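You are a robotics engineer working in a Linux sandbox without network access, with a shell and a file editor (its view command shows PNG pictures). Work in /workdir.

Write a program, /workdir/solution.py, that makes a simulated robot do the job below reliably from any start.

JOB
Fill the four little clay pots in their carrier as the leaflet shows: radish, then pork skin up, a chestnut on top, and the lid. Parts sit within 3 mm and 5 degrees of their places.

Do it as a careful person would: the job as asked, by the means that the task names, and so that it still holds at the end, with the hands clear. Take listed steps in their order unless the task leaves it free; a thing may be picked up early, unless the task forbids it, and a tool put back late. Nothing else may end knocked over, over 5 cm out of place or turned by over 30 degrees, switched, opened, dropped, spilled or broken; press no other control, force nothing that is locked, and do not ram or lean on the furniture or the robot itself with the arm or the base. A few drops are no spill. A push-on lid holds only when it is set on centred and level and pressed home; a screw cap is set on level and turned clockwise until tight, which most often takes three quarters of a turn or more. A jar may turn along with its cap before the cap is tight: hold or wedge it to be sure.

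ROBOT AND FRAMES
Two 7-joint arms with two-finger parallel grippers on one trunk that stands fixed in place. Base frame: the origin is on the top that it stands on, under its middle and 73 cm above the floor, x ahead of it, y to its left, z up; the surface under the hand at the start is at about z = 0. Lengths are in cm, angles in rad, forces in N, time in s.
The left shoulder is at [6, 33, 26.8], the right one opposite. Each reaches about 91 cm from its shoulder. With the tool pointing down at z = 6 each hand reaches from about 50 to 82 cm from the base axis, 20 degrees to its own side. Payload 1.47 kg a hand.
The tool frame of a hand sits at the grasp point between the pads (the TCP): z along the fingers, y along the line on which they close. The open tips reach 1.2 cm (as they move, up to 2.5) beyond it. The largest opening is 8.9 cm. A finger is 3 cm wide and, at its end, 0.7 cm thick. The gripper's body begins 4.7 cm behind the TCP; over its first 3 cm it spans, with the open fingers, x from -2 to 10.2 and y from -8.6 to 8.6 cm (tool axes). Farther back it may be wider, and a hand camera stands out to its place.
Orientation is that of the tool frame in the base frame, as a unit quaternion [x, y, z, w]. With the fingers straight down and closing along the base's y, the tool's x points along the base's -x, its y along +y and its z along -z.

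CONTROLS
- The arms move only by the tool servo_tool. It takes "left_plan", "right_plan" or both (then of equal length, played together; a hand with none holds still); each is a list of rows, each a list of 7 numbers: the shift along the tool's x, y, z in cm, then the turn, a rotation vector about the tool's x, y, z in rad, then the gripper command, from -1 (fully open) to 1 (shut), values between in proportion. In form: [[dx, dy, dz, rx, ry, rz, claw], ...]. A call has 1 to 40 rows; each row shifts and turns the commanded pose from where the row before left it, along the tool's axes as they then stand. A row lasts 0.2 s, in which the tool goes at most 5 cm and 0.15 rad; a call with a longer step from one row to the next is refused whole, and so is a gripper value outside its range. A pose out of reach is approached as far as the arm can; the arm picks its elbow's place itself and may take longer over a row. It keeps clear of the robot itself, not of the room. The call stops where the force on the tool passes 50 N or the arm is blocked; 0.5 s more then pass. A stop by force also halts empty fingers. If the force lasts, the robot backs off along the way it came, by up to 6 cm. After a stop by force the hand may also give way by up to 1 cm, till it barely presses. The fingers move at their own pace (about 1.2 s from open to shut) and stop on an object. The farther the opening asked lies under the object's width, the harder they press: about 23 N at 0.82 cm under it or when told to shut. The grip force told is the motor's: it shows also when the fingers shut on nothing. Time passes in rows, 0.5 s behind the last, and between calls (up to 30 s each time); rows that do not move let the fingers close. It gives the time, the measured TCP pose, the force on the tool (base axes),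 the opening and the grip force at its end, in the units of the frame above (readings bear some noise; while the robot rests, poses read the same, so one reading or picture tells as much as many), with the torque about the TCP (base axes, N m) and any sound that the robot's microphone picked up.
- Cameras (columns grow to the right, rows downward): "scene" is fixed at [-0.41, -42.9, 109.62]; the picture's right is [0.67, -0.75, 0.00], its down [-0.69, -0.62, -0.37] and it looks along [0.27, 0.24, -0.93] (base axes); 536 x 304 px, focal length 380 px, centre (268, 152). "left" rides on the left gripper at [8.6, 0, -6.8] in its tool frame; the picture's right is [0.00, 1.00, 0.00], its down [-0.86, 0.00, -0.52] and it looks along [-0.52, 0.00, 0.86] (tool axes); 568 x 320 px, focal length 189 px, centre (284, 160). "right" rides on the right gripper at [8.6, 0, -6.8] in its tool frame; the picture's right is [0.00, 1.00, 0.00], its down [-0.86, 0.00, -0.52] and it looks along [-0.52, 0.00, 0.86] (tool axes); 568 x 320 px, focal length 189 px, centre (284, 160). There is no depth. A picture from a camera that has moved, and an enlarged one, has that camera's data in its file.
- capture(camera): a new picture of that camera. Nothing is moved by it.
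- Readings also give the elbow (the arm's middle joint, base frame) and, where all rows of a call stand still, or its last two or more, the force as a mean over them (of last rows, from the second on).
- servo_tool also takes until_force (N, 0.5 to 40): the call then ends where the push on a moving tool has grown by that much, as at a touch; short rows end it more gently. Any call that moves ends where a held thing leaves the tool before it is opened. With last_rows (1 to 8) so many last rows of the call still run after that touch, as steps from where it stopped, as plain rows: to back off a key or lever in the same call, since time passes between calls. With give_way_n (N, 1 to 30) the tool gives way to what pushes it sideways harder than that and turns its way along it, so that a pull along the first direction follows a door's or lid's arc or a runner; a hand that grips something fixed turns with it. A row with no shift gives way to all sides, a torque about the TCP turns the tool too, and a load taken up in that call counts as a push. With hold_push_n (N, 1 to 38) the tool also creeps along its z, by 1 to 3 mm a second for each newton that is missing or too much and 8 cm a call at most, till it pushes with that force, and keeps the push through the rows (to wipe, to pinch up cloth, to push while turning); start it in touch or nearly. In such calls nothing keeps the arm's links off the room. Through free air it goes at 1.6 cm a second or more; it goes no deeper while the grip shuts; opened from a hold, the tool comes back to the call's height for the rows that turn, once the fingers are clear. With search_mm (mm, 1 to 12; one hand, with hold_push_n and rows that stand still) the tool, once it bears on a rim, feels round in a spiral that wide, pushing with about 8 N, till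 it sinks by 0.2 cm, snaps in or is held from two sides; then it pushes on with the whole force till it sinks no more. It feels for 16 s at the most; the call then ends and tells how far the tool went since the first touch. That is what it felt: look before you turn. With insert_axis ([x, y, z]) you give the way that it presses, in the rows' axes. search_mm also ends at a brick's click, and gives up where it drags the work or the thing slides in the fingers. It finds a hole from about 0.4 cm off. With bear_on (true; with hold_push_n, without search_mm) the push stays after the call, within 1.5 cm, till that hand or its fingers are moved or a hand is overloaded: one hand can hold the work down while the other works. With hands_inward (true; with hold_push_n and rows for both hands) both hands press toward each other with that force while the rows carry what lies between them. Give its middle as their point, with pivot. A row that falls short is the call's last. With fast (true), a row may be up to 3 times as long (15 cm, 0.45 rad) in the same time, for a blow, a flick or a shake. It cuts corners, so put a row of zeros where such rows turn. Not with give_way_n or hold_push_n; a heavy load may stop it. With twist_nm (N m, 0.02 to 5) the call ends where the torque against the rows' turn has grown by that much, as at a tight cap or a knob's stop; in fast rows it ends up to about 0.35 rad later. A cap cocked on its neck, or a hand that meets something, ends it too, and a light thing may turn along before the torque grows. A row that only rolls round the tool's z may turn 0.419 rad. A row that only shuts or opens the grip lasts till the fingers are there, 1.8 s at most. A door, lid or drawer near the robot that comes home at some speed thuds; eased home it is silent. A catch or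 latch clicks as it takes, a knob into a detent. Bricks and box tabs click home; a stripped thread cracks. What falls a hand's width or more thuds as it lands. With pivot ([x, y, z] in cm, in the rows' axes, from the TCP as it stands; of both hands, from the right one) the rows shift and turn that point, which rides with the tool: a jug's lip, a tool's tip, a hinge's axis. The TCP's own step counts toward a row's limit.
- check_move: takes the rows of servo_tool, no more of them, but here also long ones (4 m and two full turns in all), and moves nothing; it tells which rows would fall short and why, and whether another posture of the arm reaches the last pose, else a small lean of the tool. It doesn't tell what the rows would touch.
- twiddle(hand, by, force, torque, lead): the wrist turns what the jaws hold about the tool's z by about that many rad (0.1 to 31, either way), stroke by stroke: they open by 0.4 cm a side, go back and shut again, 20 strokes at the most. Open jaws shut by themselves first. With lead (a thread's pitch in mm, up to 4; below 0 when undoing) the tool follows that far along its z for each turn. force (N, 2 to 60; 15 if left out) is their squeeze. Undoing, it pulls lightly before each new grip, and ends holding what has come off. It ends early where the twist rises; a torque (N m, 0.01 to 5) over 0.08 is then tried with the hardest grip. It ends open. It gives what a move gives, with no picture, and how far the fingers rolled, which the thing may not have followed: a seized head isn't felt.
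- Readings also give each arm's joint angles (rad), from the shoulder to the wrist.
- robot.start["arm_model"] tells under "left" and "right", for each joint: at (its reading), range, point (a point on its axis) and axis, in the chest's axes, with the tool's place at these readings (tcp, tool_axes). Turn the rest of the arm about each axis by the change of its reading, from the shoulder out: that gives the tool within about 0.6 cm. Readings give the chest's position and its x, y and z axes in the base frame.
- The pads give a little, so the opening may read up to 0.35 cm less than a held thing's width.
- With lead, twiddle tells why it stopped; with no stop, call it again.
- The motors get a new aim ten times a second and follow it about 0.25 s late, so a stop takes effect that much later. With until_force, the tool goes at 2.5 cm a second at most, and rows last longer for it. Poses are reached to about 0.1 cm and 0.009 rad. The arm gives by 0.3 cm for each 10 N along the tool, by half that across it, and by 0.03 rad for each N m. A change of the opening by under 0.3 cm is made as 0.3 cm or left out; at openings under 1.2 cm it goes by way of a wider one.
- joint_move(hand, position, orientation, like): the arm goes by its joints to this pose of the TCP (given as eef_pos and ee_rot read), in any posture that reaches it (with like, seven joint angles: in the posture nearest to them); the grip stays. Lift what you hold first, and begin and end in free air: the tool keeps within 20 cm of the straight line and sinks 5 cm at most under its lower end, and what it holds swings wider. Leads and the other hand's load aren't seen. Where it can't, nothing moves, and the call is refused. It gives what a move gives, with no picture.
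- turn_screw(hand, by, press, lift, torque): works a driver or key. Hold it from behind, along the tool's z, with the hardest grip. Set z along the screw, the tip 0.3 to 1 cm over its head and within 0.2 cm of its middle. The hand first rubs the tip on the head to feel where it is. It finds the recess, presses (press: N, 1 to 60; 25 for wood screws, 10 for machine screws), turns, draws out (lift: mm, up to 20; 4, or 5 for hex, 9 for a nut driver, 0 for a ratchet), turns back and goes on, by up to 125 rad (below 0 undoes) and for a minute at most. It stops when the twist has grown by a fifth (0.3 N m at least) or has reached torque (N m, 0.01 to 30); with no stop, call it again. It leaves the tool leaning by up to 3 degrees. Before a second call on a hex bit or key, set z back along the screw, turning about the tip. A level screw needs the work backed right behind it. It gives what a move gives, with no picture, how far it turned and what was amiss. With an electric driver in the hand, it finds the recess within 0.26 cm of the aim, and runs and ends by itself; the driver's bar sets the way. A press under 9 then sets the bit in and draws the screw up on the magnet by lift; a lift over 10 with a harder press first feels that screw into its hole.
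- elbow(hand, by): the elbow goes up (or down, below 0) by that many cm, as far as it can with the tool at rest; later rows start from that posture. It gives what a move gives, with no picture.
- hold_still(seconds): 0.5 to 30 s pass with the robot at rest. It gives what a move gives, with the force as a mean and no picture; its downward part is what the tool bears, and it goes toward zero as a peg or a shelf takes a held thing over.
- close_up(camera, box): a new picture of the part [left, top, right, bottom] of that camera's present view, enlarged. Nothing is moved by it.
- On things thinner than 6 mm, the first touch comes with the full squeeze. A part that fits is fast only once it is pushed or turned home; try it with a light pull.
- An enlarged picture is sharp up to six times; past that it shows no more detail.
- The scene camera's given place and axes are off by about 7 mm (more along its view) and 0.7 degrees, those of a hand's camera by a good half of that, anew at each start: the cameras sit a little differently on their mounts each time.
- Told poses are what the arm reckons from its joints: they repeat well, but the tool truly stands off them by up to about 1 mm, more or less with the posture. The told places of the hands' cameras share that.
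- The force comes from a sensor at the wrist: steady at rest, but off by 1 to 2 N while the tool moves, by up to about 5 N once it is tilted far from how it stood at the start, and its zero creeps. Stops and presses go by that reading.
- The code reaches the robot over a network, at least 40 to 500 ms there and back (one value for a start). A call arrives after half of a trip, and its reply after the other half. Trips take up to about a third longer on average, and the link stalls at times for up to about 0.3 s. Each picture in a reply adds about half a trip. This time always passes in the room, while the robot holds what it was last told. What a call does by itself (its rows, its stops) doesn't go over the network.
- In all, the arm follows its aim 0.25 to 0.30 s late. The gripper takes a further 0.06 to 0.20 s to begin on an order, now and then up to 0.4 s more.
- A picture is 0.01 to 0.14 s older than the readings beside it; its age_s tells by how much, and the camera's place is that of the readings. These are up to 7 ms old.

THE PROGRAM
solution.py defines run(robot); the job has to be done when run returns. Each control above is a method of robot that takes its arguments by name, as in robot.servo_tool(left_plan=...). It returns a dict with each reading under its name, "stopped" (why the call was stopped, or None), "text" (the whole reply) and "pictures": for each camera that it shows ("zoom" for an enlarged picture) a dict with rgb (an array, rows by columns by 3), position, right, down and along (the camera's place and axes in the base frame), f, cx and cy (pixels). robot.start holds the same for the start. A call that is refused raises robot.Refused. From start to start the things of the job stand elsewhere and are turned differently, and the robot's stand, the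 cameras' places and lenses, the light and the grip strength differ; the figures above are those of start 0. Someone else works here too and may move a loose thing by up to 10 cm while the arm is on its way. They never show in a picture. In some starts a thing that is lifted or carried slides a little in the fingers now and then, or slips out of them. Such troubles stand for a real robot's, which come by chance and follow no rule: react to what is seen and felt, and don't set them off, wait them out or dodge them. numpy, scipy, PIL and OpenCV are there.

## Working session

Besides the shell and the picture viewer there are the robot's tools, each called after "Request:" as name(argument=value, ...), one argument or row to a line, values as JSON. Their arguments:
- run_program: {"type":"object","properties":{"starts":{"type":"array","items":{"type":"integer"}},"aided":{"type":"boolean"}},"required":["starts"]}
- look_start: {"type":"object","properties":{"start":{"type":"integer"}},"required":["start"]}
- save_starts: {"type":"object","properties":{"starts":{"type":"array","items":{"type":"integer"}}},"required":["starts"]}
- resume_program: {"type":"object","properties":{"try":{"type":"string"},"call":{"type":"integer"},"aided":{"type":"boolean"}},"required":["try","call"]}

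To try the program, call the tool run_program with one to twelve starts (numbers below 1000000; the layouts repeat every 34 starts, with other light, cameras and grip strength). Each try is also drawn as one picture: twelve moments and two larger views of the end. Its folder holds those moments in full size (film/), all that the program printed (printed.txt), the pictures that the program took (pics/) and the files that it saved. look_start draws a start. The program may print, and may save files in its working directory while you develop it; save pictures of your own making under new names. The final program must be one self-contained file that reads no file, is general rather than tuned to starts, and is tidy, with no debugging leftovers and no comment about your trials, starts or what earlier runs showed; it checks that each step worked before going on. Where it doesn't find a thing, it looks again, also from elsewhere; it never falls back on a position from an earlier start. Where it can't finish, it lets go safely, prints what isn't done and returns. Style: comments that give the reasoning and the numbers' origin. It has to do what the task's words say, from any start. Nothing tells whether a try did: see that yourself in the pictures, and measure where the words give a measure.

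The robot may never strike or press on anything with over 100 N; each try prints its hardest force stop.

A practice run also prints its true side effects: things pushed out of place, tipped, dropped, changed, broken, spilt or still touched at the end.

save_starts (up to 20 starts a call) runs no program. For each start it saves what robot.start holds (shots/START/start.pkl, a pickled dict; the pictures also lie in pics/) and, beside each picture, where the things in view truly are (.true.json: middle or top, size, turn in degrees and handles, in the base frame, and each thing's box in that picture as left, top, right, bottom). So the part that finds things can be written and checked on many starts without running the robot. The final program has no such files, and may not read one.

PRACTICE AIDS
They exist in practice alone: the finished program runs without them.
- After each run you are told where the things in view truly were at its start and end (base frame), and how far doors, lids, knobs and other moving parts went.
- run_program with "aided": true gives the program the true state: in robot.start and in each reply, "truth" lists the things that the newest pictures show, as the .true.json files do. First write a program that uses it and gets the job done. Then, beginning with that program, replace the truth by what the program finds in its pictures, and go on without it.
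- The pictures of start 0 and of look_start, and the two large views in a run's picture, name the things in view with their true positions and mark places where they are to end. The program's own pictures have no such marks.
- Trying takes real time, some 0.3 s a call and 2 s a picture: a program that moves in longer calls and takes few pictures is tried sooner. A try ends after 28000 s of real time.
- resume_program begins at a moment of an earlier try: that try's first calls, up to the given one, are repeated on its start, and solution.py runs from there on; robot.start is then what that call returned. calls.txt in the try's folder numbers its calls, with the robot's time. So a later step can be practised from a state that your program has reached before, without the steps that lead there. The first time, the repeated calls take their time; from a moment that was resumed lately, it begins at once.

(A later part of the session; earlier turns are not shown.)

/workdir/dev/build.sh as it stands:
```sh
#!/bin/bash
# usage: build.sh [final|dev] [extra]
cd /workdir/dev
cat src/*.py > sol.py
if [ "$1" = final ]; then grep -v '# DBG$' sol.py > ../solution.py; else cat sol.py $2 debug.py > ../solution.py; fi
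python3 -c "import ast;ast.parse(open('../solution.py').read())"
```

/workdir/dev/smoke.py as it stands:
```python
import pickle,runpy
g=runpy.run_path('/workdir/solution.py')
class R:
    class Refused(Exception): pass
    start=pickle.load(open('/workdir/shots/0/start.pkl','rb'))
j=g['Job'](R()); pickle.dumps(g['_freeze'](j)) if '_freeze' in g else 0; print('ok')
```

View /workdir/dev/img/t.png

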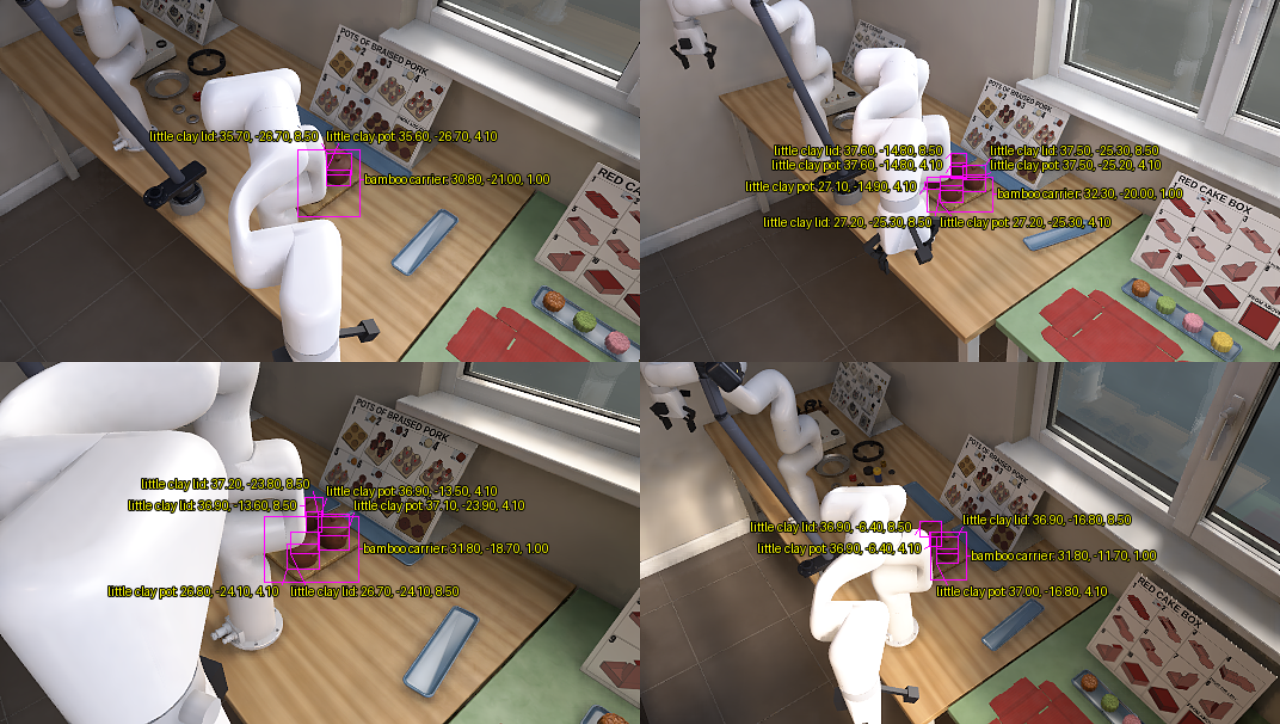

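```bash
cd /workdir/dev; ./build.sh final; python3 smoke.py; cp -r src src_v53; cp ../solution.py final_v53.py; grep -n -i "dbg\|start [0-9]\|trial\|debug\|truth" ../solution.py
```

```text
ok
```

Request:
run_program(
  starts=[81,82,83,84,85,86,94,95,97,98,101,1099],
)

```text
start 81: the program ran to its end; ended at 1205 s after 823 calls; force stops 0; side effects: none; picture: runs/053_start81/film.png
truly, at the start (base frame, cm): bamboo carrier middle [32.3, -10.0, 1.0], turned -90.0 degrees; little clay pot middle [24.2, 7.8, 3.1], turned 8.0 degrees; radish round middle [48.0, 23.3, 1.3], turned -90.0 degrees; braised pork square middle [49.3, -9.6, 1.8], turned -86.0 degrees; glazed chestnut middle [30.5, -56.4, 1.4], turned -71.0 degrees; little clay lid middle [27.8, -27.8, 1.9], turned -91.0 degrees; little clay pot middle [10.8, 11.2, 3.1], turned 169.0 degrees; radish round middle [48.0, 16.1, 1.3], turned -90.0 degrees; braised pork square middle [49.3, -16.2, 1.8], turned -96.0 degrees; glazed chestnut middle [36.1, -54.6, 1.4], turned -21.0 degrees; little clay lid middle [31.7, -38.5, 1.9], turned -93.0 degrees; little clay pot middle [36.0, 7.2, 3.1], turned 0.0 degrees; radish round middle [48.0, 8.9, 1.3], turned -90.0 degrees; braised pork square middle [49.3, -22.8, 1.8], turned -88.0 degrees; glazed chestnut middle [41.7, -52.5, 1.4], turned 29.0 degrees; little clay lid middle [38.3, -28.7, 1.9], turned -90.0 degrees
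truly, at the end (base frame, cm): bamboo carrier middle [32.3, -10.0, 1.0], turned -90.0 degrees; little clay pot middle [37.5, -15.2, 4.1], turned 90.0 degrees; radish round middle [37.6, -4.8, 2.4], turned -127.0 degrees; braised pork square middle [27.2, -15.2, 4.4], turned -90.0 degrees; little clay lid middle [37.5, -4.8, 8.5], turned -63.0 degrees; little clay pot middle [37.5, -4.8, 4.1], turned -90.0 degrees; radish round middle [37.6, -15.3, 2.4], turned -125.0 degrees; braised pork square middle [27.2, -4.8, 4.4], turned -89.0 degrees; little clay lid middle [37.6, -15.3, 8.5], turned -51.0 degrees; little clay pot middle [27.1, -15.3, 4.1], turned -90.0 degrees; radish round middle [27.1, -4.8, 2.4], turned -117.0 degrees; braised pork square middle [37.5, -4.8, 4.4], turned -90.0 degrees; little clay lid middle [27.1, -4.8, 8.5], turned -44.0 degrees; little clay pot middle [27.1, -4.8, 4.1], turned 90.0 degrees; braised pork square middle [37.6, -15.2, 4.4], turned -90.0 degrees; little clay lid middle [27.1, -15.3, 8.5], turned -110.0 degrees
Trying again: the pot slipped out of the fingers
Trying again: the radish slipped out of the fingers
Trying again: the radish slipped out of the fingers
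All four pots are filled and lidded.

start 82: the program ran to its end; ended at 1063 s after 696 calls; force stops 0; side effects: none; picture: runs/053_start82/film.png
truly, at the start (base frame, cm): bamboo carrier middle [31.2, -19.9, 1.0], turned -89.0 degrees; radish round middle [48.0, 13.3, 1.3], turned -90.0 degrees; braised pork square middle [48.8, -21.2, 1.8], turned -86.0 degrees; glazed chestnut middle [19.5, -64.5, 1.4], turned -81.0 degrees; little clay lid middle [26.3, -39.9, 1.9], turned -81.0 degrees; little clay pot middle [14.1, 14.1, 3.1], turned 96.0 degrees; radish round middle [48.0, 6.1, 1.3], turned -90.0 degrees; braised pork square middle [48.7, -27.8, 1.8], turned -96.0 degrees; glazed chestnut middle [25.4, -63.7, 1.4], turned -31.0 degrees; little clay lid middle [11.8, -47.4, 1.9], turned -141.0 degrees; little clay pot middle [36.0, -1.6, 3.1], turned 13.0 degrees; radish round middle [48.0, -1.1, 1.3], turned -90.0 degrees; braised pork square middle [48.7, -34.4, 1.8], turned -88.0 degrees; glazed chestnut middle [31.3, -62.6, 1.4], turned 19.0 degrees; little clay lid middle [38.1, -38.5, 1.9], turned -94.0 degrees; little clay pot middle [36.2, 12.1, 3.1], turned 2.0 degrees
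truly, at the end (base frame, cm): bamboo carrier middle [31.2, -19.9, 1.0], turned -89.0 degrees; little clay pot middle [36.3, -25.1, 4.1], turned 91.0 degrees; radish round middle [36.4, -14.7, 2.4], turned -120.0 degrees; braised pork square middle [25.9, -14.7, 4.4], turned -90.0 degrees; little clay lid middle [36.4, -14.6, 8.5], turned -31.0 degrees; little clay pot middle [36.4, -14.7, 4.1], turned 91.0 degrees; radish round middle [25.8, -14.8, 2.4], turned -126.0 degrees; braised pork square middle [26.0, -25.2, 4.4], turned -90.0 degrees; little clay lid middle [36.3, -25.1, 8.5], turned -54.0 degrees; little clay pot middle [26.0, -25.2, 4.1], turned -89.0 degrees; radish round middle [36.3, -25.1, 2.4], turned -110.0 degrees; braised pork square middle [36.4, -14.7, 4.4], turned -89.0 degrees; little clay pot middle [25.9, -14.9, 4.1], turned -89.0 degrees; little clay lid middle [26.0, -25.2, 8.5], turned -39.0 degrees
Trying again: the pot does not lie as it seemed to
All four pots are filled and lidded.

start 83: the program ran to its end; ended at 1155 s after 784 calls; force stops 0; side effects: none; picture: runs/053_start83/film.png
truly, at the start (base frame, cm): bamboo carrier middle [29.7, -21.0, 1.0], turned -88.0 degrees; radish round middle [48.0, 13.3, 1.3], turned -90.0 degrees; braised pork square middle [48.9, -19.8, 1.8], turned -88.0 degrees; glazed chestnut middle [14.5, -61.8, 1.4], turned -99.0 degrees; little clay lid middle [25.7, -37.8, 1.9], turned -91.0 degrees; radish round middle [48.0, 6.1, 1.3], turned -90.0 degrees; braised pork square middle [48.8, -26.4, 1.8], turned -98.0 degrees; glazed chestnut middle [20.3, -62.7, 1.4], turned -49.0 degrees; little clay lid middle [16.6, -49.6, 1.9], turned -34.0 degrees; little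 clay pot middle [37.1, -3.3, 3.1], turned -4.0 degrees; radish round middle [48.0, -1.1, 1.3], turned -90.0 degrees; braised pork square middle [48.6, -33.0, 1.8], turned -90.0 degrees; glazed chestnut middle [26.2, -63.6, 1.4], turned 1.0 degrees; little clay lid middle [57.1, -53.8, 1.9], turned 14.0 degrees; little clay pot middle [37.1, 7.8, 3.1], turned 8.0 degrees; radish round middle [48.0, -8.3, 1.3], turned -90.0 degrees
truly, at the end (base frame, cm): bamboo carrier middle [29.7, -21.0, 1.0], turned -88.0 degrees; little clay pot middle [24.3, -16.1, 4.1], turned 92.0 degrees; radish round middle [34.8, -15.7, 2.4], turned -128.0 degrees; braised pork square middle [24.7, -26.4, 4.4], turned -88.0 degrees; little clay lid middle [34.7, -15.6, 8.5], turned -47.0 degrees; little clay pot middle [34.8, -15.7, 4.1], turned -88.0 degrees; radish round middle [24.4, -16.1, 2.4], turned -127.0 degrees; braised pork square middle [24.3, -16.0, 4.4], turned -88.0 degrees; little clay lid middle [35.2, -26.1, 8.5], turned 40.0 degrees; little clay pot middle [35.2, -26.1, 4.1], turned 92.0 degrees; radish round middle [35.2, -26.1, 2.4], turned -115.0 degrees; braised pork square middle [34.7, -15.6, 4.4], turned -89.0 degrees; little clay lid middle [24.8, -26.5, 8.5], turned 55.0 degrees; little clay pot middle [24.7, -26.5, 4.1], turned -88.0 degrees; radish round middle [24.8, -26.4, 2.4], turned -120.0 degrees; little clay lid middle [24.2, -16.0, 8.5], turned 77.0 degrees
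Trying again: the lid slipped out of the fingers
All four pots are filled and lidded.

start 84: the program ran to its end; ended at 1042 s after 726 calls; force stops 0; side effects: none; picture: runs/053_start84/film.png
truly, at the start (base frame, cm): bamboo carrier middle [31.0, -21.1, 1.0], turned -90.0 degrees; little clay pot middle [15.0, -2.3, 3.1], turned -31.0 degrees; radish round middle [48.0, 13.3, 1.3], turned -90.0 degrees; braised pork square middle [49.1, -19.3, 1.8], turned -86.0 degrees; glazed chestnut middle [31.7, -60.6, 1.4], turned -102.0 degrees; little clay lid middle [22.2, -40.9, 1.9], turned -130.0 degrees; little clay pot middle [8.3, 11.0, 3.1], turned 85.0 degrees; radish round middle [48.0, 6.1, 1.3], turned -90.0 degrees; braised pork square middle [49.1, -25.9, 1.8], turned -96.0 degrees; glazed chestnut middle [37.5, -61.9, 1.4], turned -52.0 degrees; little clay lid middle [20.2, -54.0, 1.9], turned -2.0 degrees; little clay pot middle [32.4, -0.8, 3.1], turned -4.0 degrees; radish round middle [48.0, -1.1, 1.3], turned -90.0 degrees; braised pork square middle [49.2, -32.5, 1.8], turned -88.0 degrees; glazed chestnut middle [43.3, -63.1, 1.4], turned -2.0 degrees; little clay lid middle [34.3, -38.0, 1.9], turned -90.0 degrees
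truly, at the end (base frame, cm): bamboo carrier middle [31.0, -21.1, 1.0], turned -90.0 degrees; little clay pot middle [25.8, -15.8, 4.1], turned -90.0 degrees; radish round middle [36.2, -15.9, 2.4], turned -122.0 degrees; braised pork square middle [25.8, -26.2, 4.4], turned -90.0 degrees; little clay lid middle [36.2, -15.9, 8.5], turned -86.0 degrees; little clay pot middle [36.2, -15.9, 4.1], turned 90.0 degrees; radish round middle [25.8, -15.9, 2.4], turned -126.0 degrees; braised pork square middle [25.7, -15.9, 4.4], turned -90.0 degrees; little clay lid middle [36.3, -26.3, 8.5], turned 66.0 degrees; little clay pot middle [25.8, -26.3, 4.1], turned -90.0 degrees; radish round middle [36.2, -26.3, 2.4], turned -115.0 degrees; braised pork square middle [36.2, -15.9, 4.4], turned -90.0 degrees; little clay lid middle [25.8, -15.9, 8.5], turned -39.0 degrees; little clay pot middle [36.2, -26.3, 4.1], turned -90.0 degrees; radish round middle [25.8, -26.2, 2.4], turned -119.0 degrees; little clay lid middle [25.9, -26.4, 8.5], turned 31.0 degrees
All four pots are filled and lidded.

start 85: the program ran to its end; ended at 1337 s after 787 calls; force stops 0; side effects: none; picture: runs/053_start85/film.png
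truly, at the start (base frame, cm): bamboo carrier middle [30.9, -20.2, 1.0], turned -86.0 degrees; radish round middle [48.0, 13.3, 1.3], turned -90.0 degrees; braised pork square middle [49.3, -19.6, 1.8], turned -86.0 degrees; glazed chestnut middle [18.4, -61.2, 1.4], turned -86.0 degrees; little clay lid middle [18.5, -39.4, 1.9], turned -86.0 degrees; little clay pot middle [19.1, 13.2, 3.1], turned 150.0 degrees; radish round middle [48.0, 6.1, 1.3], turned -90.0 degrees; braised pork square middle [49.3, -26.2, 1.8], turned -96.0 degrees; glazed chestnut middle [24.4, -60.8, 1.4], turned -36.0 degrees; little clay lid middle [21.3, -50.1, 1.9], turned 11.0 degrees; little clay pot middle [36.5, -1.1, 3.1], turned 6.0 degrees; radish round middle [48.0, -1.1, 1.3], turned -90.0 degrees; braised pork square middle [49.3, -32.8, 1.8], turned -88.0 degrees; glazed chestnut middle [30.3, -60.3, 1.4], turned 14.0 degrees; little clay lid middle [30.0, -38.5, 1.9], turned -87.0 degrees; little clay pot middle [33.9, 11.8, 3.1], turned -12.0 degrees
truly, at the end (base frame, cm): bamboo carrier middle [30.9, -20.2, 1.0], turned -86.0 degrees; little clay pot middle [36.6, -25.0, 4.1], turned -86.0 degrees; radish round middle [35.8, -14.7, 2.4], turned -122.0 degrees; braised pork square middle [25.4, -15.4, 4.4], turned -86.0 degrees; little clay lid middle [25.3, -15.4, 8.5], turned -17.0 degrees; little clay pot middle [35.7, -14.7, 4.1], turned 94.0 degrees; radish round middle [36.5, -25.1, 2.4], turned -118.0 degrees; braised pork square middle [26.2, -25.8, 4.4], turned -86.0 degrees; little clay lid middle [36.6, -25.0, 8.5], turned 73.0 degrees; little clay pot middle [26.1, -25.8, 4.1], turned -86.0 degrees; radish round middle [25.4, -15.5, 2.4], turned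 -119.0 degrees; braised pork square middle [35.8, -14.7, 4.4], turned -86.0 degrees; little clay lid middle [35.7, -14.6, 8.5], turned -42.0 degrees; little clay pot middle [25.4, -15.5, 4.1], turned -86.0 degrees; little clay lid middle [26.1, -25.7, 8.5], turned -140.0 degrees
All four pots are filled and lidded.

start 86: the program ran to its end; ended at 1109 s after 761 calls; force stops 0; side effects: none; picture: runs/053_start86/film.png
truly, at the start (base frame, cm): bamboo carrier middle [30.4, -19.4, 1.0], turned -89.0 degrees; little clay pot middle [15.6, -2.1, 3.1], turned -8.0 degrees; radish round middle [48.0, 13.3, 1.3], turned -90.0 degrees; braised pork square middle [47.5, -19.9, 1.8], turned -83.0 degrees; glazed chestnut middle [23.6, -61.2, 1.4], turned -87.0 degrees; little clay lid middle [24.2, -39.3, 1.9], turned -90.0 degrees; little clay pot middle [31.7, 14.6, 3.1], turned 32.0 degrees; radish round middle [48.0, 6.1, 1.3], turned -90.0 degrees; braised pork square middle [47.8, -26.5, 1.8], turned -93.0 degrees; glazed chestnut middle [29.6, -61.0, 1.4], turned -37.0 degrees; little clay lid middle [17.8, -50.7, 1.9], turned -82.0 degrees; little clay pot middle [28.8, -0.6, 3.1], turned 26.0 degrees; radish round middle [48.0, -1.1, 1.3], turned -90.0 degrees; braised pork square middle [48.1, -33.1, 1.8], turned -85.0 degrees; glazed chestnut middle [35.5, -60.6, 1.4], turned 13.0 degrees; little clay lid middle [34.3, -39.0, 1.9], turned -97.0 degrees
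truly, at the end (base frame, cm): bamboo carrier middle [30.4, -19.4, 1.0], turned -89.0 degrees; little clay pot middle [25.3, -24.7, 4.1], turned -89.0 degrees; radish round middle [35.6, -14.1, 2.4], turned -121.0 degrees; braised pork square middle [25.2, -14.3, 4.4], turned -89.0 degrees; little clay lid middle [35.6, -14.1, 8.5], turned -45.0 degrees; little clay pot middle [25.2, -14.3, 4.1], turned 91.0 degrees; radish round middle [25.2, -14.3, 2.4], turned -127.0 degrees; braised pork square middle [25.2, -24.6, 4.4], turned -89.0 degrees; little clay lid middle [35.7, -24.5, 8.5], turned -11.0 degrees; little clay pot middle [35.7, -24.5, 4.1], turned 91.0 degrees; radish round middle [35.8, -24.5, 2.4], turned -116.0 degrees; braised pork square middle [35.6, -14.0, 4.4], turned -89.0 degrees; little clay lid middle [25.2, -14.3, 8.5], turned -41.0 degrees; little clay pot middle [35.6, -14.2, 4.1], turned 91.0 degrees; radish round middle [25.2, -24.6, 2.4], turned -120.0 degrees; little clay lid middle [25.4, -24.7, 8.5], turned -34.0 degrees
All four pots are filled and lidded.

start 94: the program ran to its end; ended at 1034 s after 641 calls; force stops 0; side effects: none; picture: runs/053_start94/film.png
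truly, at the start (base frame, cm): bamboo carrier middle [24.2, -19.2, 1.0], turned -87.0 degrees; little clay pot middle [15.3, -1.5, 3.1], turned -10.0 degrees; radish round middle [43.0, 13.3, 1.3], turned -90.0 degrees; braised pork square middle [44.3, -19.6, 1.8], turned -86.0 degrees; glazed chestnut middle [29.9, -57.6, 1.4], turned -86.0 degrees; little clay lid middle [17.7, -36.8, 1.9], turned -103.0 degrees; little clay pot middle [10.3, 10.9, 3.1], turned 77.0 degrees; radish round middle [43.0, 6.1, 1.3], turned -90.0 degrees; braised pork square middle [44.3, -26.2, 1.8], turned -96.0 degrees; glazed chestnut middle [35.8, -57.3, 1.4], turned -36.0 degrees; little clay lid middle [17.5, -50.4, 1.9], turned -20.0 degrees; little clay pot middle [31.5, 0.7, 3.1], turned 0.0 degrees; radish round middle [43.0, -1.1, 1.3], turned -90.0 degrees; braised pork square middle [44.3, -32.8, 1.8], turned -88.0 degrees; glazed chestnut middle [41.8, -56.8, 1.4], turned 14.0 degrees; little clay lid middle [17.7, -68.5, 1.9], turned 147.0 degrees
truly, at the end (base frame, cm): bamboo carrier middle [24.2, -19.2, 1.0], turned -87.0 degrees; little clay pot middle [29.7, -24.2, 4.1], turned -87.0 degrees; radish round middle [29.1, -13.8, 2.4], turned -127.0 degrees; braised pork square middle [18.8, -14.3, 4.4], turned -87.0 degrees; little clay pot middle [29.1, -13.8, 4.1], turned 93.0 degrees; radish round middle [29.7, -24.2, 2.4], turned -125.0 degrees; braised pork square middle [19.4, -24.7, 4.4], turned 3.0 degrees; little clay lid middle [29.7, -24.3, 8.5], turned 56.0 degrees; little clay pot middle [19.3, -24.7, 4.1], turned -87.0 degrees; radish round middle [18.8, -14.4, 2.4], turned -120.0 degrees; braised pork square middle [29.2, -13.8, 4.4], turned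 -87.0 degrees; little clay lid middle [19.4, -24.7, 8.5], turned -98.0 degrees; little clay pot middle [18.7, -14.4, 4.1], turned -87.0 degrees; little clay lid middle [18.8, -14.4, 8.5], turned 156.0 degrees
All four pots are filled and lidded.

start 95: the program ran to its end; ended at 1163 s after 861 calls; force stops 0; side effects: none; picture: runs/053_start95/film.png
truly, at the start (base frame, cm): bamboo carrier middle [25.6, -4.2, 1.0], turned -91.0 degrees; little clay pot middle [13.5, 12.6, 3.1], turned -6.0 degrees; radish round middle [43.0, 28.3, 1.3], turned -90.0 degrees; braised pork square middle [44.3, -4.6, 1.8], turned -86.0 degrees; little clay lid middle [10.8, -22.2, 1.9], turned -75.0 degrees; little clay pot middle [17.4, 24.2, 3.1], turned -88.0 degrees; radish round middle [43.0, 21.1, 1.3], turned -90.0 degrees; braised pork square middle [44.3, -11.2, 1.8], turned -96.0 degrees; glazed chestnut middle [26.9, -44.7, 1.4], turned -40.0 degrees; little clay lid middle [3.0, -44.3, 1.9], turned 155.0 degrees; little clay pot middle [29.5, 13.3, 3.1], turned -5.0 degrees; radish round middle [43.0, 13.9, 1.3], turned -90.0 degrees; braised pork square middle [44.3, -17.8, 1.8], turned -88.0 degrees; glazed chestnut middle [32.9, -44.6, 1.4], turned 10.0 degrees; little clay lid middle [33.0, -32.2, 1.9], turned -104.0 degrees; little clay pot middle [31.8, 27.1, 3.1], turned -2.0 degrees
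truly, at the end (base frame, cm): bamboo carrier middle [25.6, -4.2, 1.0], turned -91.0 degrees; little clay pot middle [30.7, -9.5, 4.1], turned 89.0 degrees; little clay lid middle [30.8, 0.8, 8.5], turned -90.0 degrees; little clay pot middle [30.9, 0.9, 4.1], turned -90.0 degrees; braised pork square middle [20.4, -9.4, 4.4], turned -91.0 degrees; little clay lid middle [30.8, -9.5, 8.5], turned -71.0 degrees; little clay pot middle [20.3, -9.4, 4.1], turned 89.0 degrees; glazed chestnut middle [20.3, -9.3, 6.6], turned -94.0 degrees; little clay lid middle [20.5, 1.0, 8.5], turned -38.0 degrees; little clay pot middle [20.4, 1.0, 4.1], turned -91.0 degrees; braised pork square middle [30.8, -9.6, 4.4], turned -90.0 degrees; glazed chestnut middle [30.7, -9.3, 6.6], turned -89.0 degrees; little clay lid middle [20.4, -9.5, 8.5], turned 156.0 degrees; red cake box right front ear middle [5.2, -72.6, 0.2], turned to -0.0 degrees (shut 90.0, open 0.0); red cake box right side middle [5.2, -83.3, 0.2], turned to -0.0 degrees (shut 90.0, open 0.0)
truly, parts that move: red cake box right front ear turns from 90 (shut) to 0 (open) degrees: -0 at the start, -0 to -0 on the way, -0 at the end; red cake box right side turns from 90 (shut) to 0 (open) degrees: -0 at the start, -0 to -0 on the way, -0 at the end
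Trying again: found no way to take the lid
Trying again: found no way to look at the lid
Trying again: found no way to take the lid
Trying again: found no way to look at the lid
All four pots are filled and lidded.

start 97: the program ran to its end; ended at 1134 s after 643 calls; force stops 0; side effects: none; picture: runs/053_start97/film.png
truly, at the start (base frame, cm): bamboo carrier middle [26.2, -19.6, 1.0], turned -85.0 degrees; little clay pot middle [18.9, 0.9, 3.1], turned 16.0 degrees; radish round middle [43.0, 13.3, 1.3], turned -90.0 degrees; braised pork square middle [42.8, -17.4, 1.8], turned -86.0 degrees; glazed chestnut middle [27.4, -59.4, 1.4], turned -93.0 degrees; little clay lid middle [19.8, -39.1, 1.9], turned -88.0 degrees; little clay pot middle [15.5, 13.5, 3.1], turned -103.0 degrees; radish round middle [43.0, 6.1, 1.3], turned -90.0 degrees; braised pork square middle [42.8, -24.0, 1.8], turned -96.0 degrees; glazed chestnut middle [33.3, -59.8, 1.4], turned -43.0 degrees; little clay pot middle [32.3, -1.3, 3.1], turned 0.0 degrees; radish round middle [43.0, -1.1, 1.3], turned -90.0 degrees; braised pork square middle [42.8, -30.6, 1.8], turned -88.0 degrees; glazed chestnut middle [39.3, -60.0, 1.4], turned 7.0 degrees; little clay lid middle [33.1, -39.4, 1.9], turned -91.0 degrees; little clay pot middle [29.4, 13.5, 3.1], turned -1.0 degrees
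truly, at the end (base frame, cm): bamboo carrier middle [26.2, -19.6, 1.0], turned -85.0 degrees; little clay pot middle [30.8, -14.1, 4.1], turned -85.0 degrees; radish round middle [43.0, 13.3, 1.3], turned -90.0 degrees; braised pork square middle [42.8, -17.4, 1.8], turned -86.0 degrees; glazed chestnut middle [27.4, -59.4, 1.4], turned -93.0 degrees; little clay lid middle [19.8, -39.1, 1.9], turned -88.0 degrees; little clay pot middle [31.9, -24.2, 4.1], turned -85.0 degrees; radish round middle [43.0, 6.1, 1.3], turned -90.0 degrees; braised pork square middle [42.8, -24.0, 1.8], turned -96.0 degrees; glazed chestnut middle [33.3, -59.8, 1.4], turned -43.0 degrees; little clay lid middle [16.3, -52.5, 1.9], turned -67.0 degrees; little clay pot middle [21.5, -25.4, 4.1], turned -85.0 degrees; radish round middle [43.0, -1.1, 1.3], turned -90.0 degrees; braised pork square middle [42.8, -30.6, 1.8], turned -88.0 degrees; little clay lid middle [33.1, -39.4, 1.9], turned -91.0 degrees; little clay pot middle [29.4, 13.5, 3.1], turned -1.0 degrees
Trying again: the pot does not lie as it seemed to
Trying again: a pot is still lost
Trying again: found no way to look at the pot
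Trying again: the pot does not lie as it seemed to
Trying again: the pot does not lie as it seemed to
Trying again: the pot does not stand upright in the open
Trying again: the pot does not stand upright in the open
Trying again: the pot does not lie as it seemed to
Trying again: the pot does not stand upright in the open
Trying again: found no way to look round a lost part
Trying again: could not park the right arm
Trying again: could not park the right arm
Trying again: could not park the right arm
Trying again: could not park the right arm
Trying again: could not park the right arm
Trying again: could not park the right arm
Trying again: could not park the right arm
Trying again: could not park the right arm
Trying again: could not park the right arm
Trying again: could not park the right arm
Trying again: could not park the right arm
Trying again: could not park the right arm
Trying again: could not park the right arm
Trying again: could not park the right arm
Trying again: could not park the right arm
Trying again: could not park the right arm
Trying again: could not park the right arm
Trying again: could not park the right arm
Trying again: could not park the right arm
Trying again: could not park the right arm
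Trying again: could not park the right arm
Trying again: could not park the right arm
Trying again: could not park the right arm
Trying again: could not park the right arm
Trying again: could not park the right arm
Trying again: could not park the right arm
Trying again: could not park the right arm
Trying again: could not park the right arm
Trying again: could not park the right arm
Trying again: could not park the right arm
Trying again: could not park the right arm
Trying again: could not park the right arm
Held up: could not park the right arm
Not done: 1 of the 4 places still lack their pot.
Not done: 4 of the 4 places still lack their radish.
Not done: 4 of the 4 places still lack their pork.
Not done: 4 of the 4 places still lack their chestnut.
Not done: 4 of the 4 places still lack their lid.

start 98: the program ran to its end; ended at 1225 s after 730 calls; force stops 0; side effects: none; picture: runs/053_start98/film.png
truly, at the start (base frame, cm): bamboo carrier middle [28.5, -4.4, 1.0], turned -93.0 degrees; little clay pot middle [23.8, 14.1, 3.1], turned -20.0 degrees; radish round middle [48.0, 28.3, 1.3], turned -90.0 degrees; braised pork square middle [48.4, -5.7, 1.8], turned -89.0 degrees; glazed chestnut middle [20.3, -51.0, 1.4], turned -76.0 degrees; little clay lid middle [23.2, -30.6, 1.9], turned -59.0 degrees; little clay pot middle [23.3, 28.3, 3.1], turned -110.0 degrees; radish round middle [48.0, 21.1, 1.3], turned -90.0 degrees; braised pork square middle [48.1, -12.3, 1.8], turned -99.0 degrees; glazed chestnut middle [26.1, -49.6, 1.4], turned -26.0 degrees; little clay lid middle [57.7, -40.1, 1.9], turned -83.0 degrees; little clay pot middle [36.9, 13.3, 3.1], turned 0.0 degrees; radish round middle [48.0, 13.9, 1.3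], turned -90.0 degrees; braised pork square middle [47.8, -18.9, 1.8], turned -91.0 degrees; glazed chestnut middle [31.9, -48.1, 1.4], turned 24.0 degrees; little clay lid middle [35.7, -22.2, 1.9], turned -86.0 degrees
truly, at the end (base frame, cm): bamboo carrier middle [28.5, -4.4, 1.0], turned -93.0 degrees; little clay pot middle [33.3, -9.8, 4.1], turned 87.0 degrees; radish round middle [33.9, 0.6, 2.4], turned -133.0 degrees; braised pork square middle [23.5, 1.2, 4.4], turned -3.0 degrees; little clay lid middle [33.8, 0.6, 8.5], turned -8.0 degrees; little clay pot middle [33.9, 0.5, 4.1], turned -94.0 degrees; braised pork square middle [22.9, -9.3, 4.4], turned -94.0 degrees; glazed chestnut middle [22.8, -9.2, 6.6], turned -96.0 degrees; little clay lid middle [33.2, -9.8, 8.5], turned -35.0 degrees; little clay pot middle [22.9, -9.3, 4.1], turned -93.0 degrees; radish round middle [33.3, -9.9, 2.4], turned -121.0 degrees; braised pork square middle [33.9, 0.5, 4.4], turned -94.0 degrees; glazed chestnut middle [33.8, 0.6, 6.6], turned -96.0 degrees; little clay lid middle [23.5, 1.1, 8.5], turned -43.0 degrees; little clay pot middle [23.5, 1.1, 4.1], turned 87.0 degrees; braised pork square middle [33.3, -9.9, 4.4], turned -93.0 degrees
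Trying again: the radish slipped out of the fingers
All four pots are filled and lidded.

start 101: the program ran to its end; ended at 1002 s after 674 calls; force stops 0; side effects: none; picture: runs/053_start101/film.png
truly, at the start (base frame, cm): bamboo carrier middle [30.4, -9.4, 1.0], turned -85.0 degrees; little clay pot middle [25.3, 8.5, 3.1], turned -10.0 degrees; radish round middle [48.0, 23.3, 1.3], turned -90.0 degrees; braised pork square middle [47.9, -9.9, 1.8], turned -88.0 degrees; glazed chestnut middle [32.0, -55.8, 1.4], turned -69.0 degrees; little clay lid middle [18.8, -26.9, 1.9], turned -96.0 degrees; little clay pot middle [6.0, 14.6, 3.1], turned -34.0 degrees; radish round middle [48.0, 16.1, 1.3], turned -90.0 degrees; braised pork square middle [47.6, -16.5, 1.8], turned -98.0 degrees; glazed chestnut middle [37.5, -53.7, 1.4], turned -19.0 degrees; little clay lid middle [18.3, -40.0, 1.9], turned -153.0 degrees; little clay pot middle [37.2, 10.0, 3.1], turned -1.0 degrees; radish round middle [48.0, 8.9, 1.3], turned -90.0 degrees; braised pork square middle [47.4, -23.1, 1.8], turned -90.0 degrees; glazed chestnut middle [43.1, -51.5, 1.4], turned 31.0 degrees; little clay lid middle [35.2, -29.1, 1.9], turned -88.0 degrees
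truly, at the end (base frame, cm): bamboo carrier middle [30.4, -9.4, 1.0], turned -85.0 degrees; little clay pot middle [36.0, -14.2, 4.1], turned 95.0 degrees; radish round middle [35.1, -3.8, 2.4], turned -127.0 degrees; braised pork square middle [24.7, -4.7, 4.4], turned -85.0 degrees; little clay lid middle [35.1, -3.9, 8.5], turned -76.0 degrees; little clay pot middle [35.1, -3.9, 4.1], turned 95.0 degrees; radish round middle [36.0, -14.1, 2.4], turned -125.0 degrees; braised pork square middle [25.7, -15.0, 4.4], turned -85.0 degrees; little clay lid middle [36.0, -14.2, 8.5], turned -88.0 degrees; little clay pot middle [25.7, -15.1, 4.1], turned -85.0 degrees; radish round middle [24.8, -4.8, 2.4], turned -121.0 degrees; braised pork square middle [35.1, -3.7, 4.4], turned -85.0 degrees; little clay lid middle [24.8, -4.8, 8.5], turned -39.0 degrees; little clay pot middle [24.8, -4.8, 4.1], turned 95.0 degrees; little clay lid middle [25.7, -15.2, 8.5], turned -37.0 degrees
All four pots are filled and lidded.

start 1099: the program ran to its end; ended at 1093 s after 710 calls; force stops 0; side effects: none; picture: runs/053_start1099/film.png
truly, at the start (base frame, cm): bamboo carrier middle [29.6, -10.2, 1.0], turned -84.0 degrees; little clay pot middle [25.9, 9.2, 3.1], turned 3.0 degrees; radish round middle [47.9, 23.9, 1.3], turned -90.0 degrees; braised pork square middle [48.5, -10.1, 1.8], turned -87.0 degrees; glazed chestnut middle [22.4, -54.1, 1.4], turned -86.0 degrees; little clay lid middle [23.0, -27.6, 1.9], turned -87.0 degrees; radish round middle [47.9, 16.7, 1.3], turned -90.0 degrees; braised pork square middle [48.3, -16.7, 1.8], turned -97.0 degrees; glazed chestnut middle [28.4, -53.8, 1.4], turned -36.0 degrees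; little clay lid middle [23.8, -43.0, 1.9], turned -82.0 degrees; little clay pot middle [37.3, 8.5, 3.1], turned 4.0 degrees; radish round middle [47.9, 9.5, 1.3], turned -90.0 degrees; braised pork square middle [48.2, -23.3, 1.8], turned -89.0 degrees; glazed chestnut middle [34.3, -53.3, 1.4], turned 14.0 degrees; little clay lid middle [36.4, -28.9, 1.9], turned -109.0 degrees; little clay pot middle [35.0, 26.4, 3.1], turned -45.0 degrees
truly, at the end (base frame, cm): bamboo carrier middle [29.6, -10.2, 1.0], turned -84.0 degrees; little clay pot middle [35.3, -14.8, 4.1], turned 96.0 degrees; radish round middle [34.1, -4.5, 2.4], turned -127.0 degrees; braised pork square middle [23.8, -5.8, 4.4], turned -84.0 degrees; little clay lid middle [34.2, -4.4, 8.5], turned -53.0 degrees; little clay pot middle [34.1, -4.4, 4.1], turned -83.0 degrees; radish round middle [35.3, -14.9, 2.4], turned -127.0 degrees; braised pork square middle [25.0, -16.0, 4.4], turned -83.0 degrees; little clay lid middle [35.4, -14.8, 8.5], turned -21.0 degrees; little clay pot middle [25.0, -16.0, 4.1], turned -83.0 degrees; radish round middle [23.9, -5.7, 2.4], turned -125.0 degrees; little clay lid middle [23.8, -5.6, 8.5], turned -60.0 degrees; little clay pot middle [23.8, -5.7, 4.1], turned -83.0 degrees; radish round middle [25.0, -16.0, 2.4], turned -124.0 degrees; little clay lid middle [25.0, -15.9, 8.5], turned -42.0 degrees
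Trying again: the left arm did not get there (None)
All four pots are filled and lidded.
```

```bash
cd /workdir; ls runs | tail -15; ls runs/053_start97 | head; cat runs/053_start97/printed.txt | uniq -c | head -60; wc -l dev/src/*.py
```

```text
052_start78
052_start79
052_start80
053_start101
053_start1099
053_start81
053_start82
053_start83
053_start84
053_start85
053_start86
053_start94
053_start95
053_start97
053_start98
calls.txt
film
film.png
pics
printed.txt
solution.py
      1 Trying again: the pot does not lie as it seemed to
      1 Trying again: a pot is still lost
      1 Trying again: found no way to look at the pot
      2 Trying again: the pot does not lie as it seemed to
      2 Trying again: the pot does not stand upright in the open
      1 Trying again: the pot does not lie as it seemed to
      1 Trying again: the pot does not stand upright in the open
      1 Trying again: found no way to look round a lost part
     32 Trying again: could not park the right arm
      1 Held up: could not park the right arm
      1 Not done: 1 of the 4 places still lack their pot.
      1 Not done: 4 of the 4 places still lack their radish.
      1 Not done: 4 of the 4 places still lack their pork.
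      1 Not done: 4 of the 4 places still lack their chestnut.
      1 Not done: 4 of the 4 places still lack their lid.
   254 dev/src/a_shapes.py
   536 dev/src/b_vision.py
   468 dev/src/c_motion.py
  1047 dev/src/d_job.py
  2305 total
```

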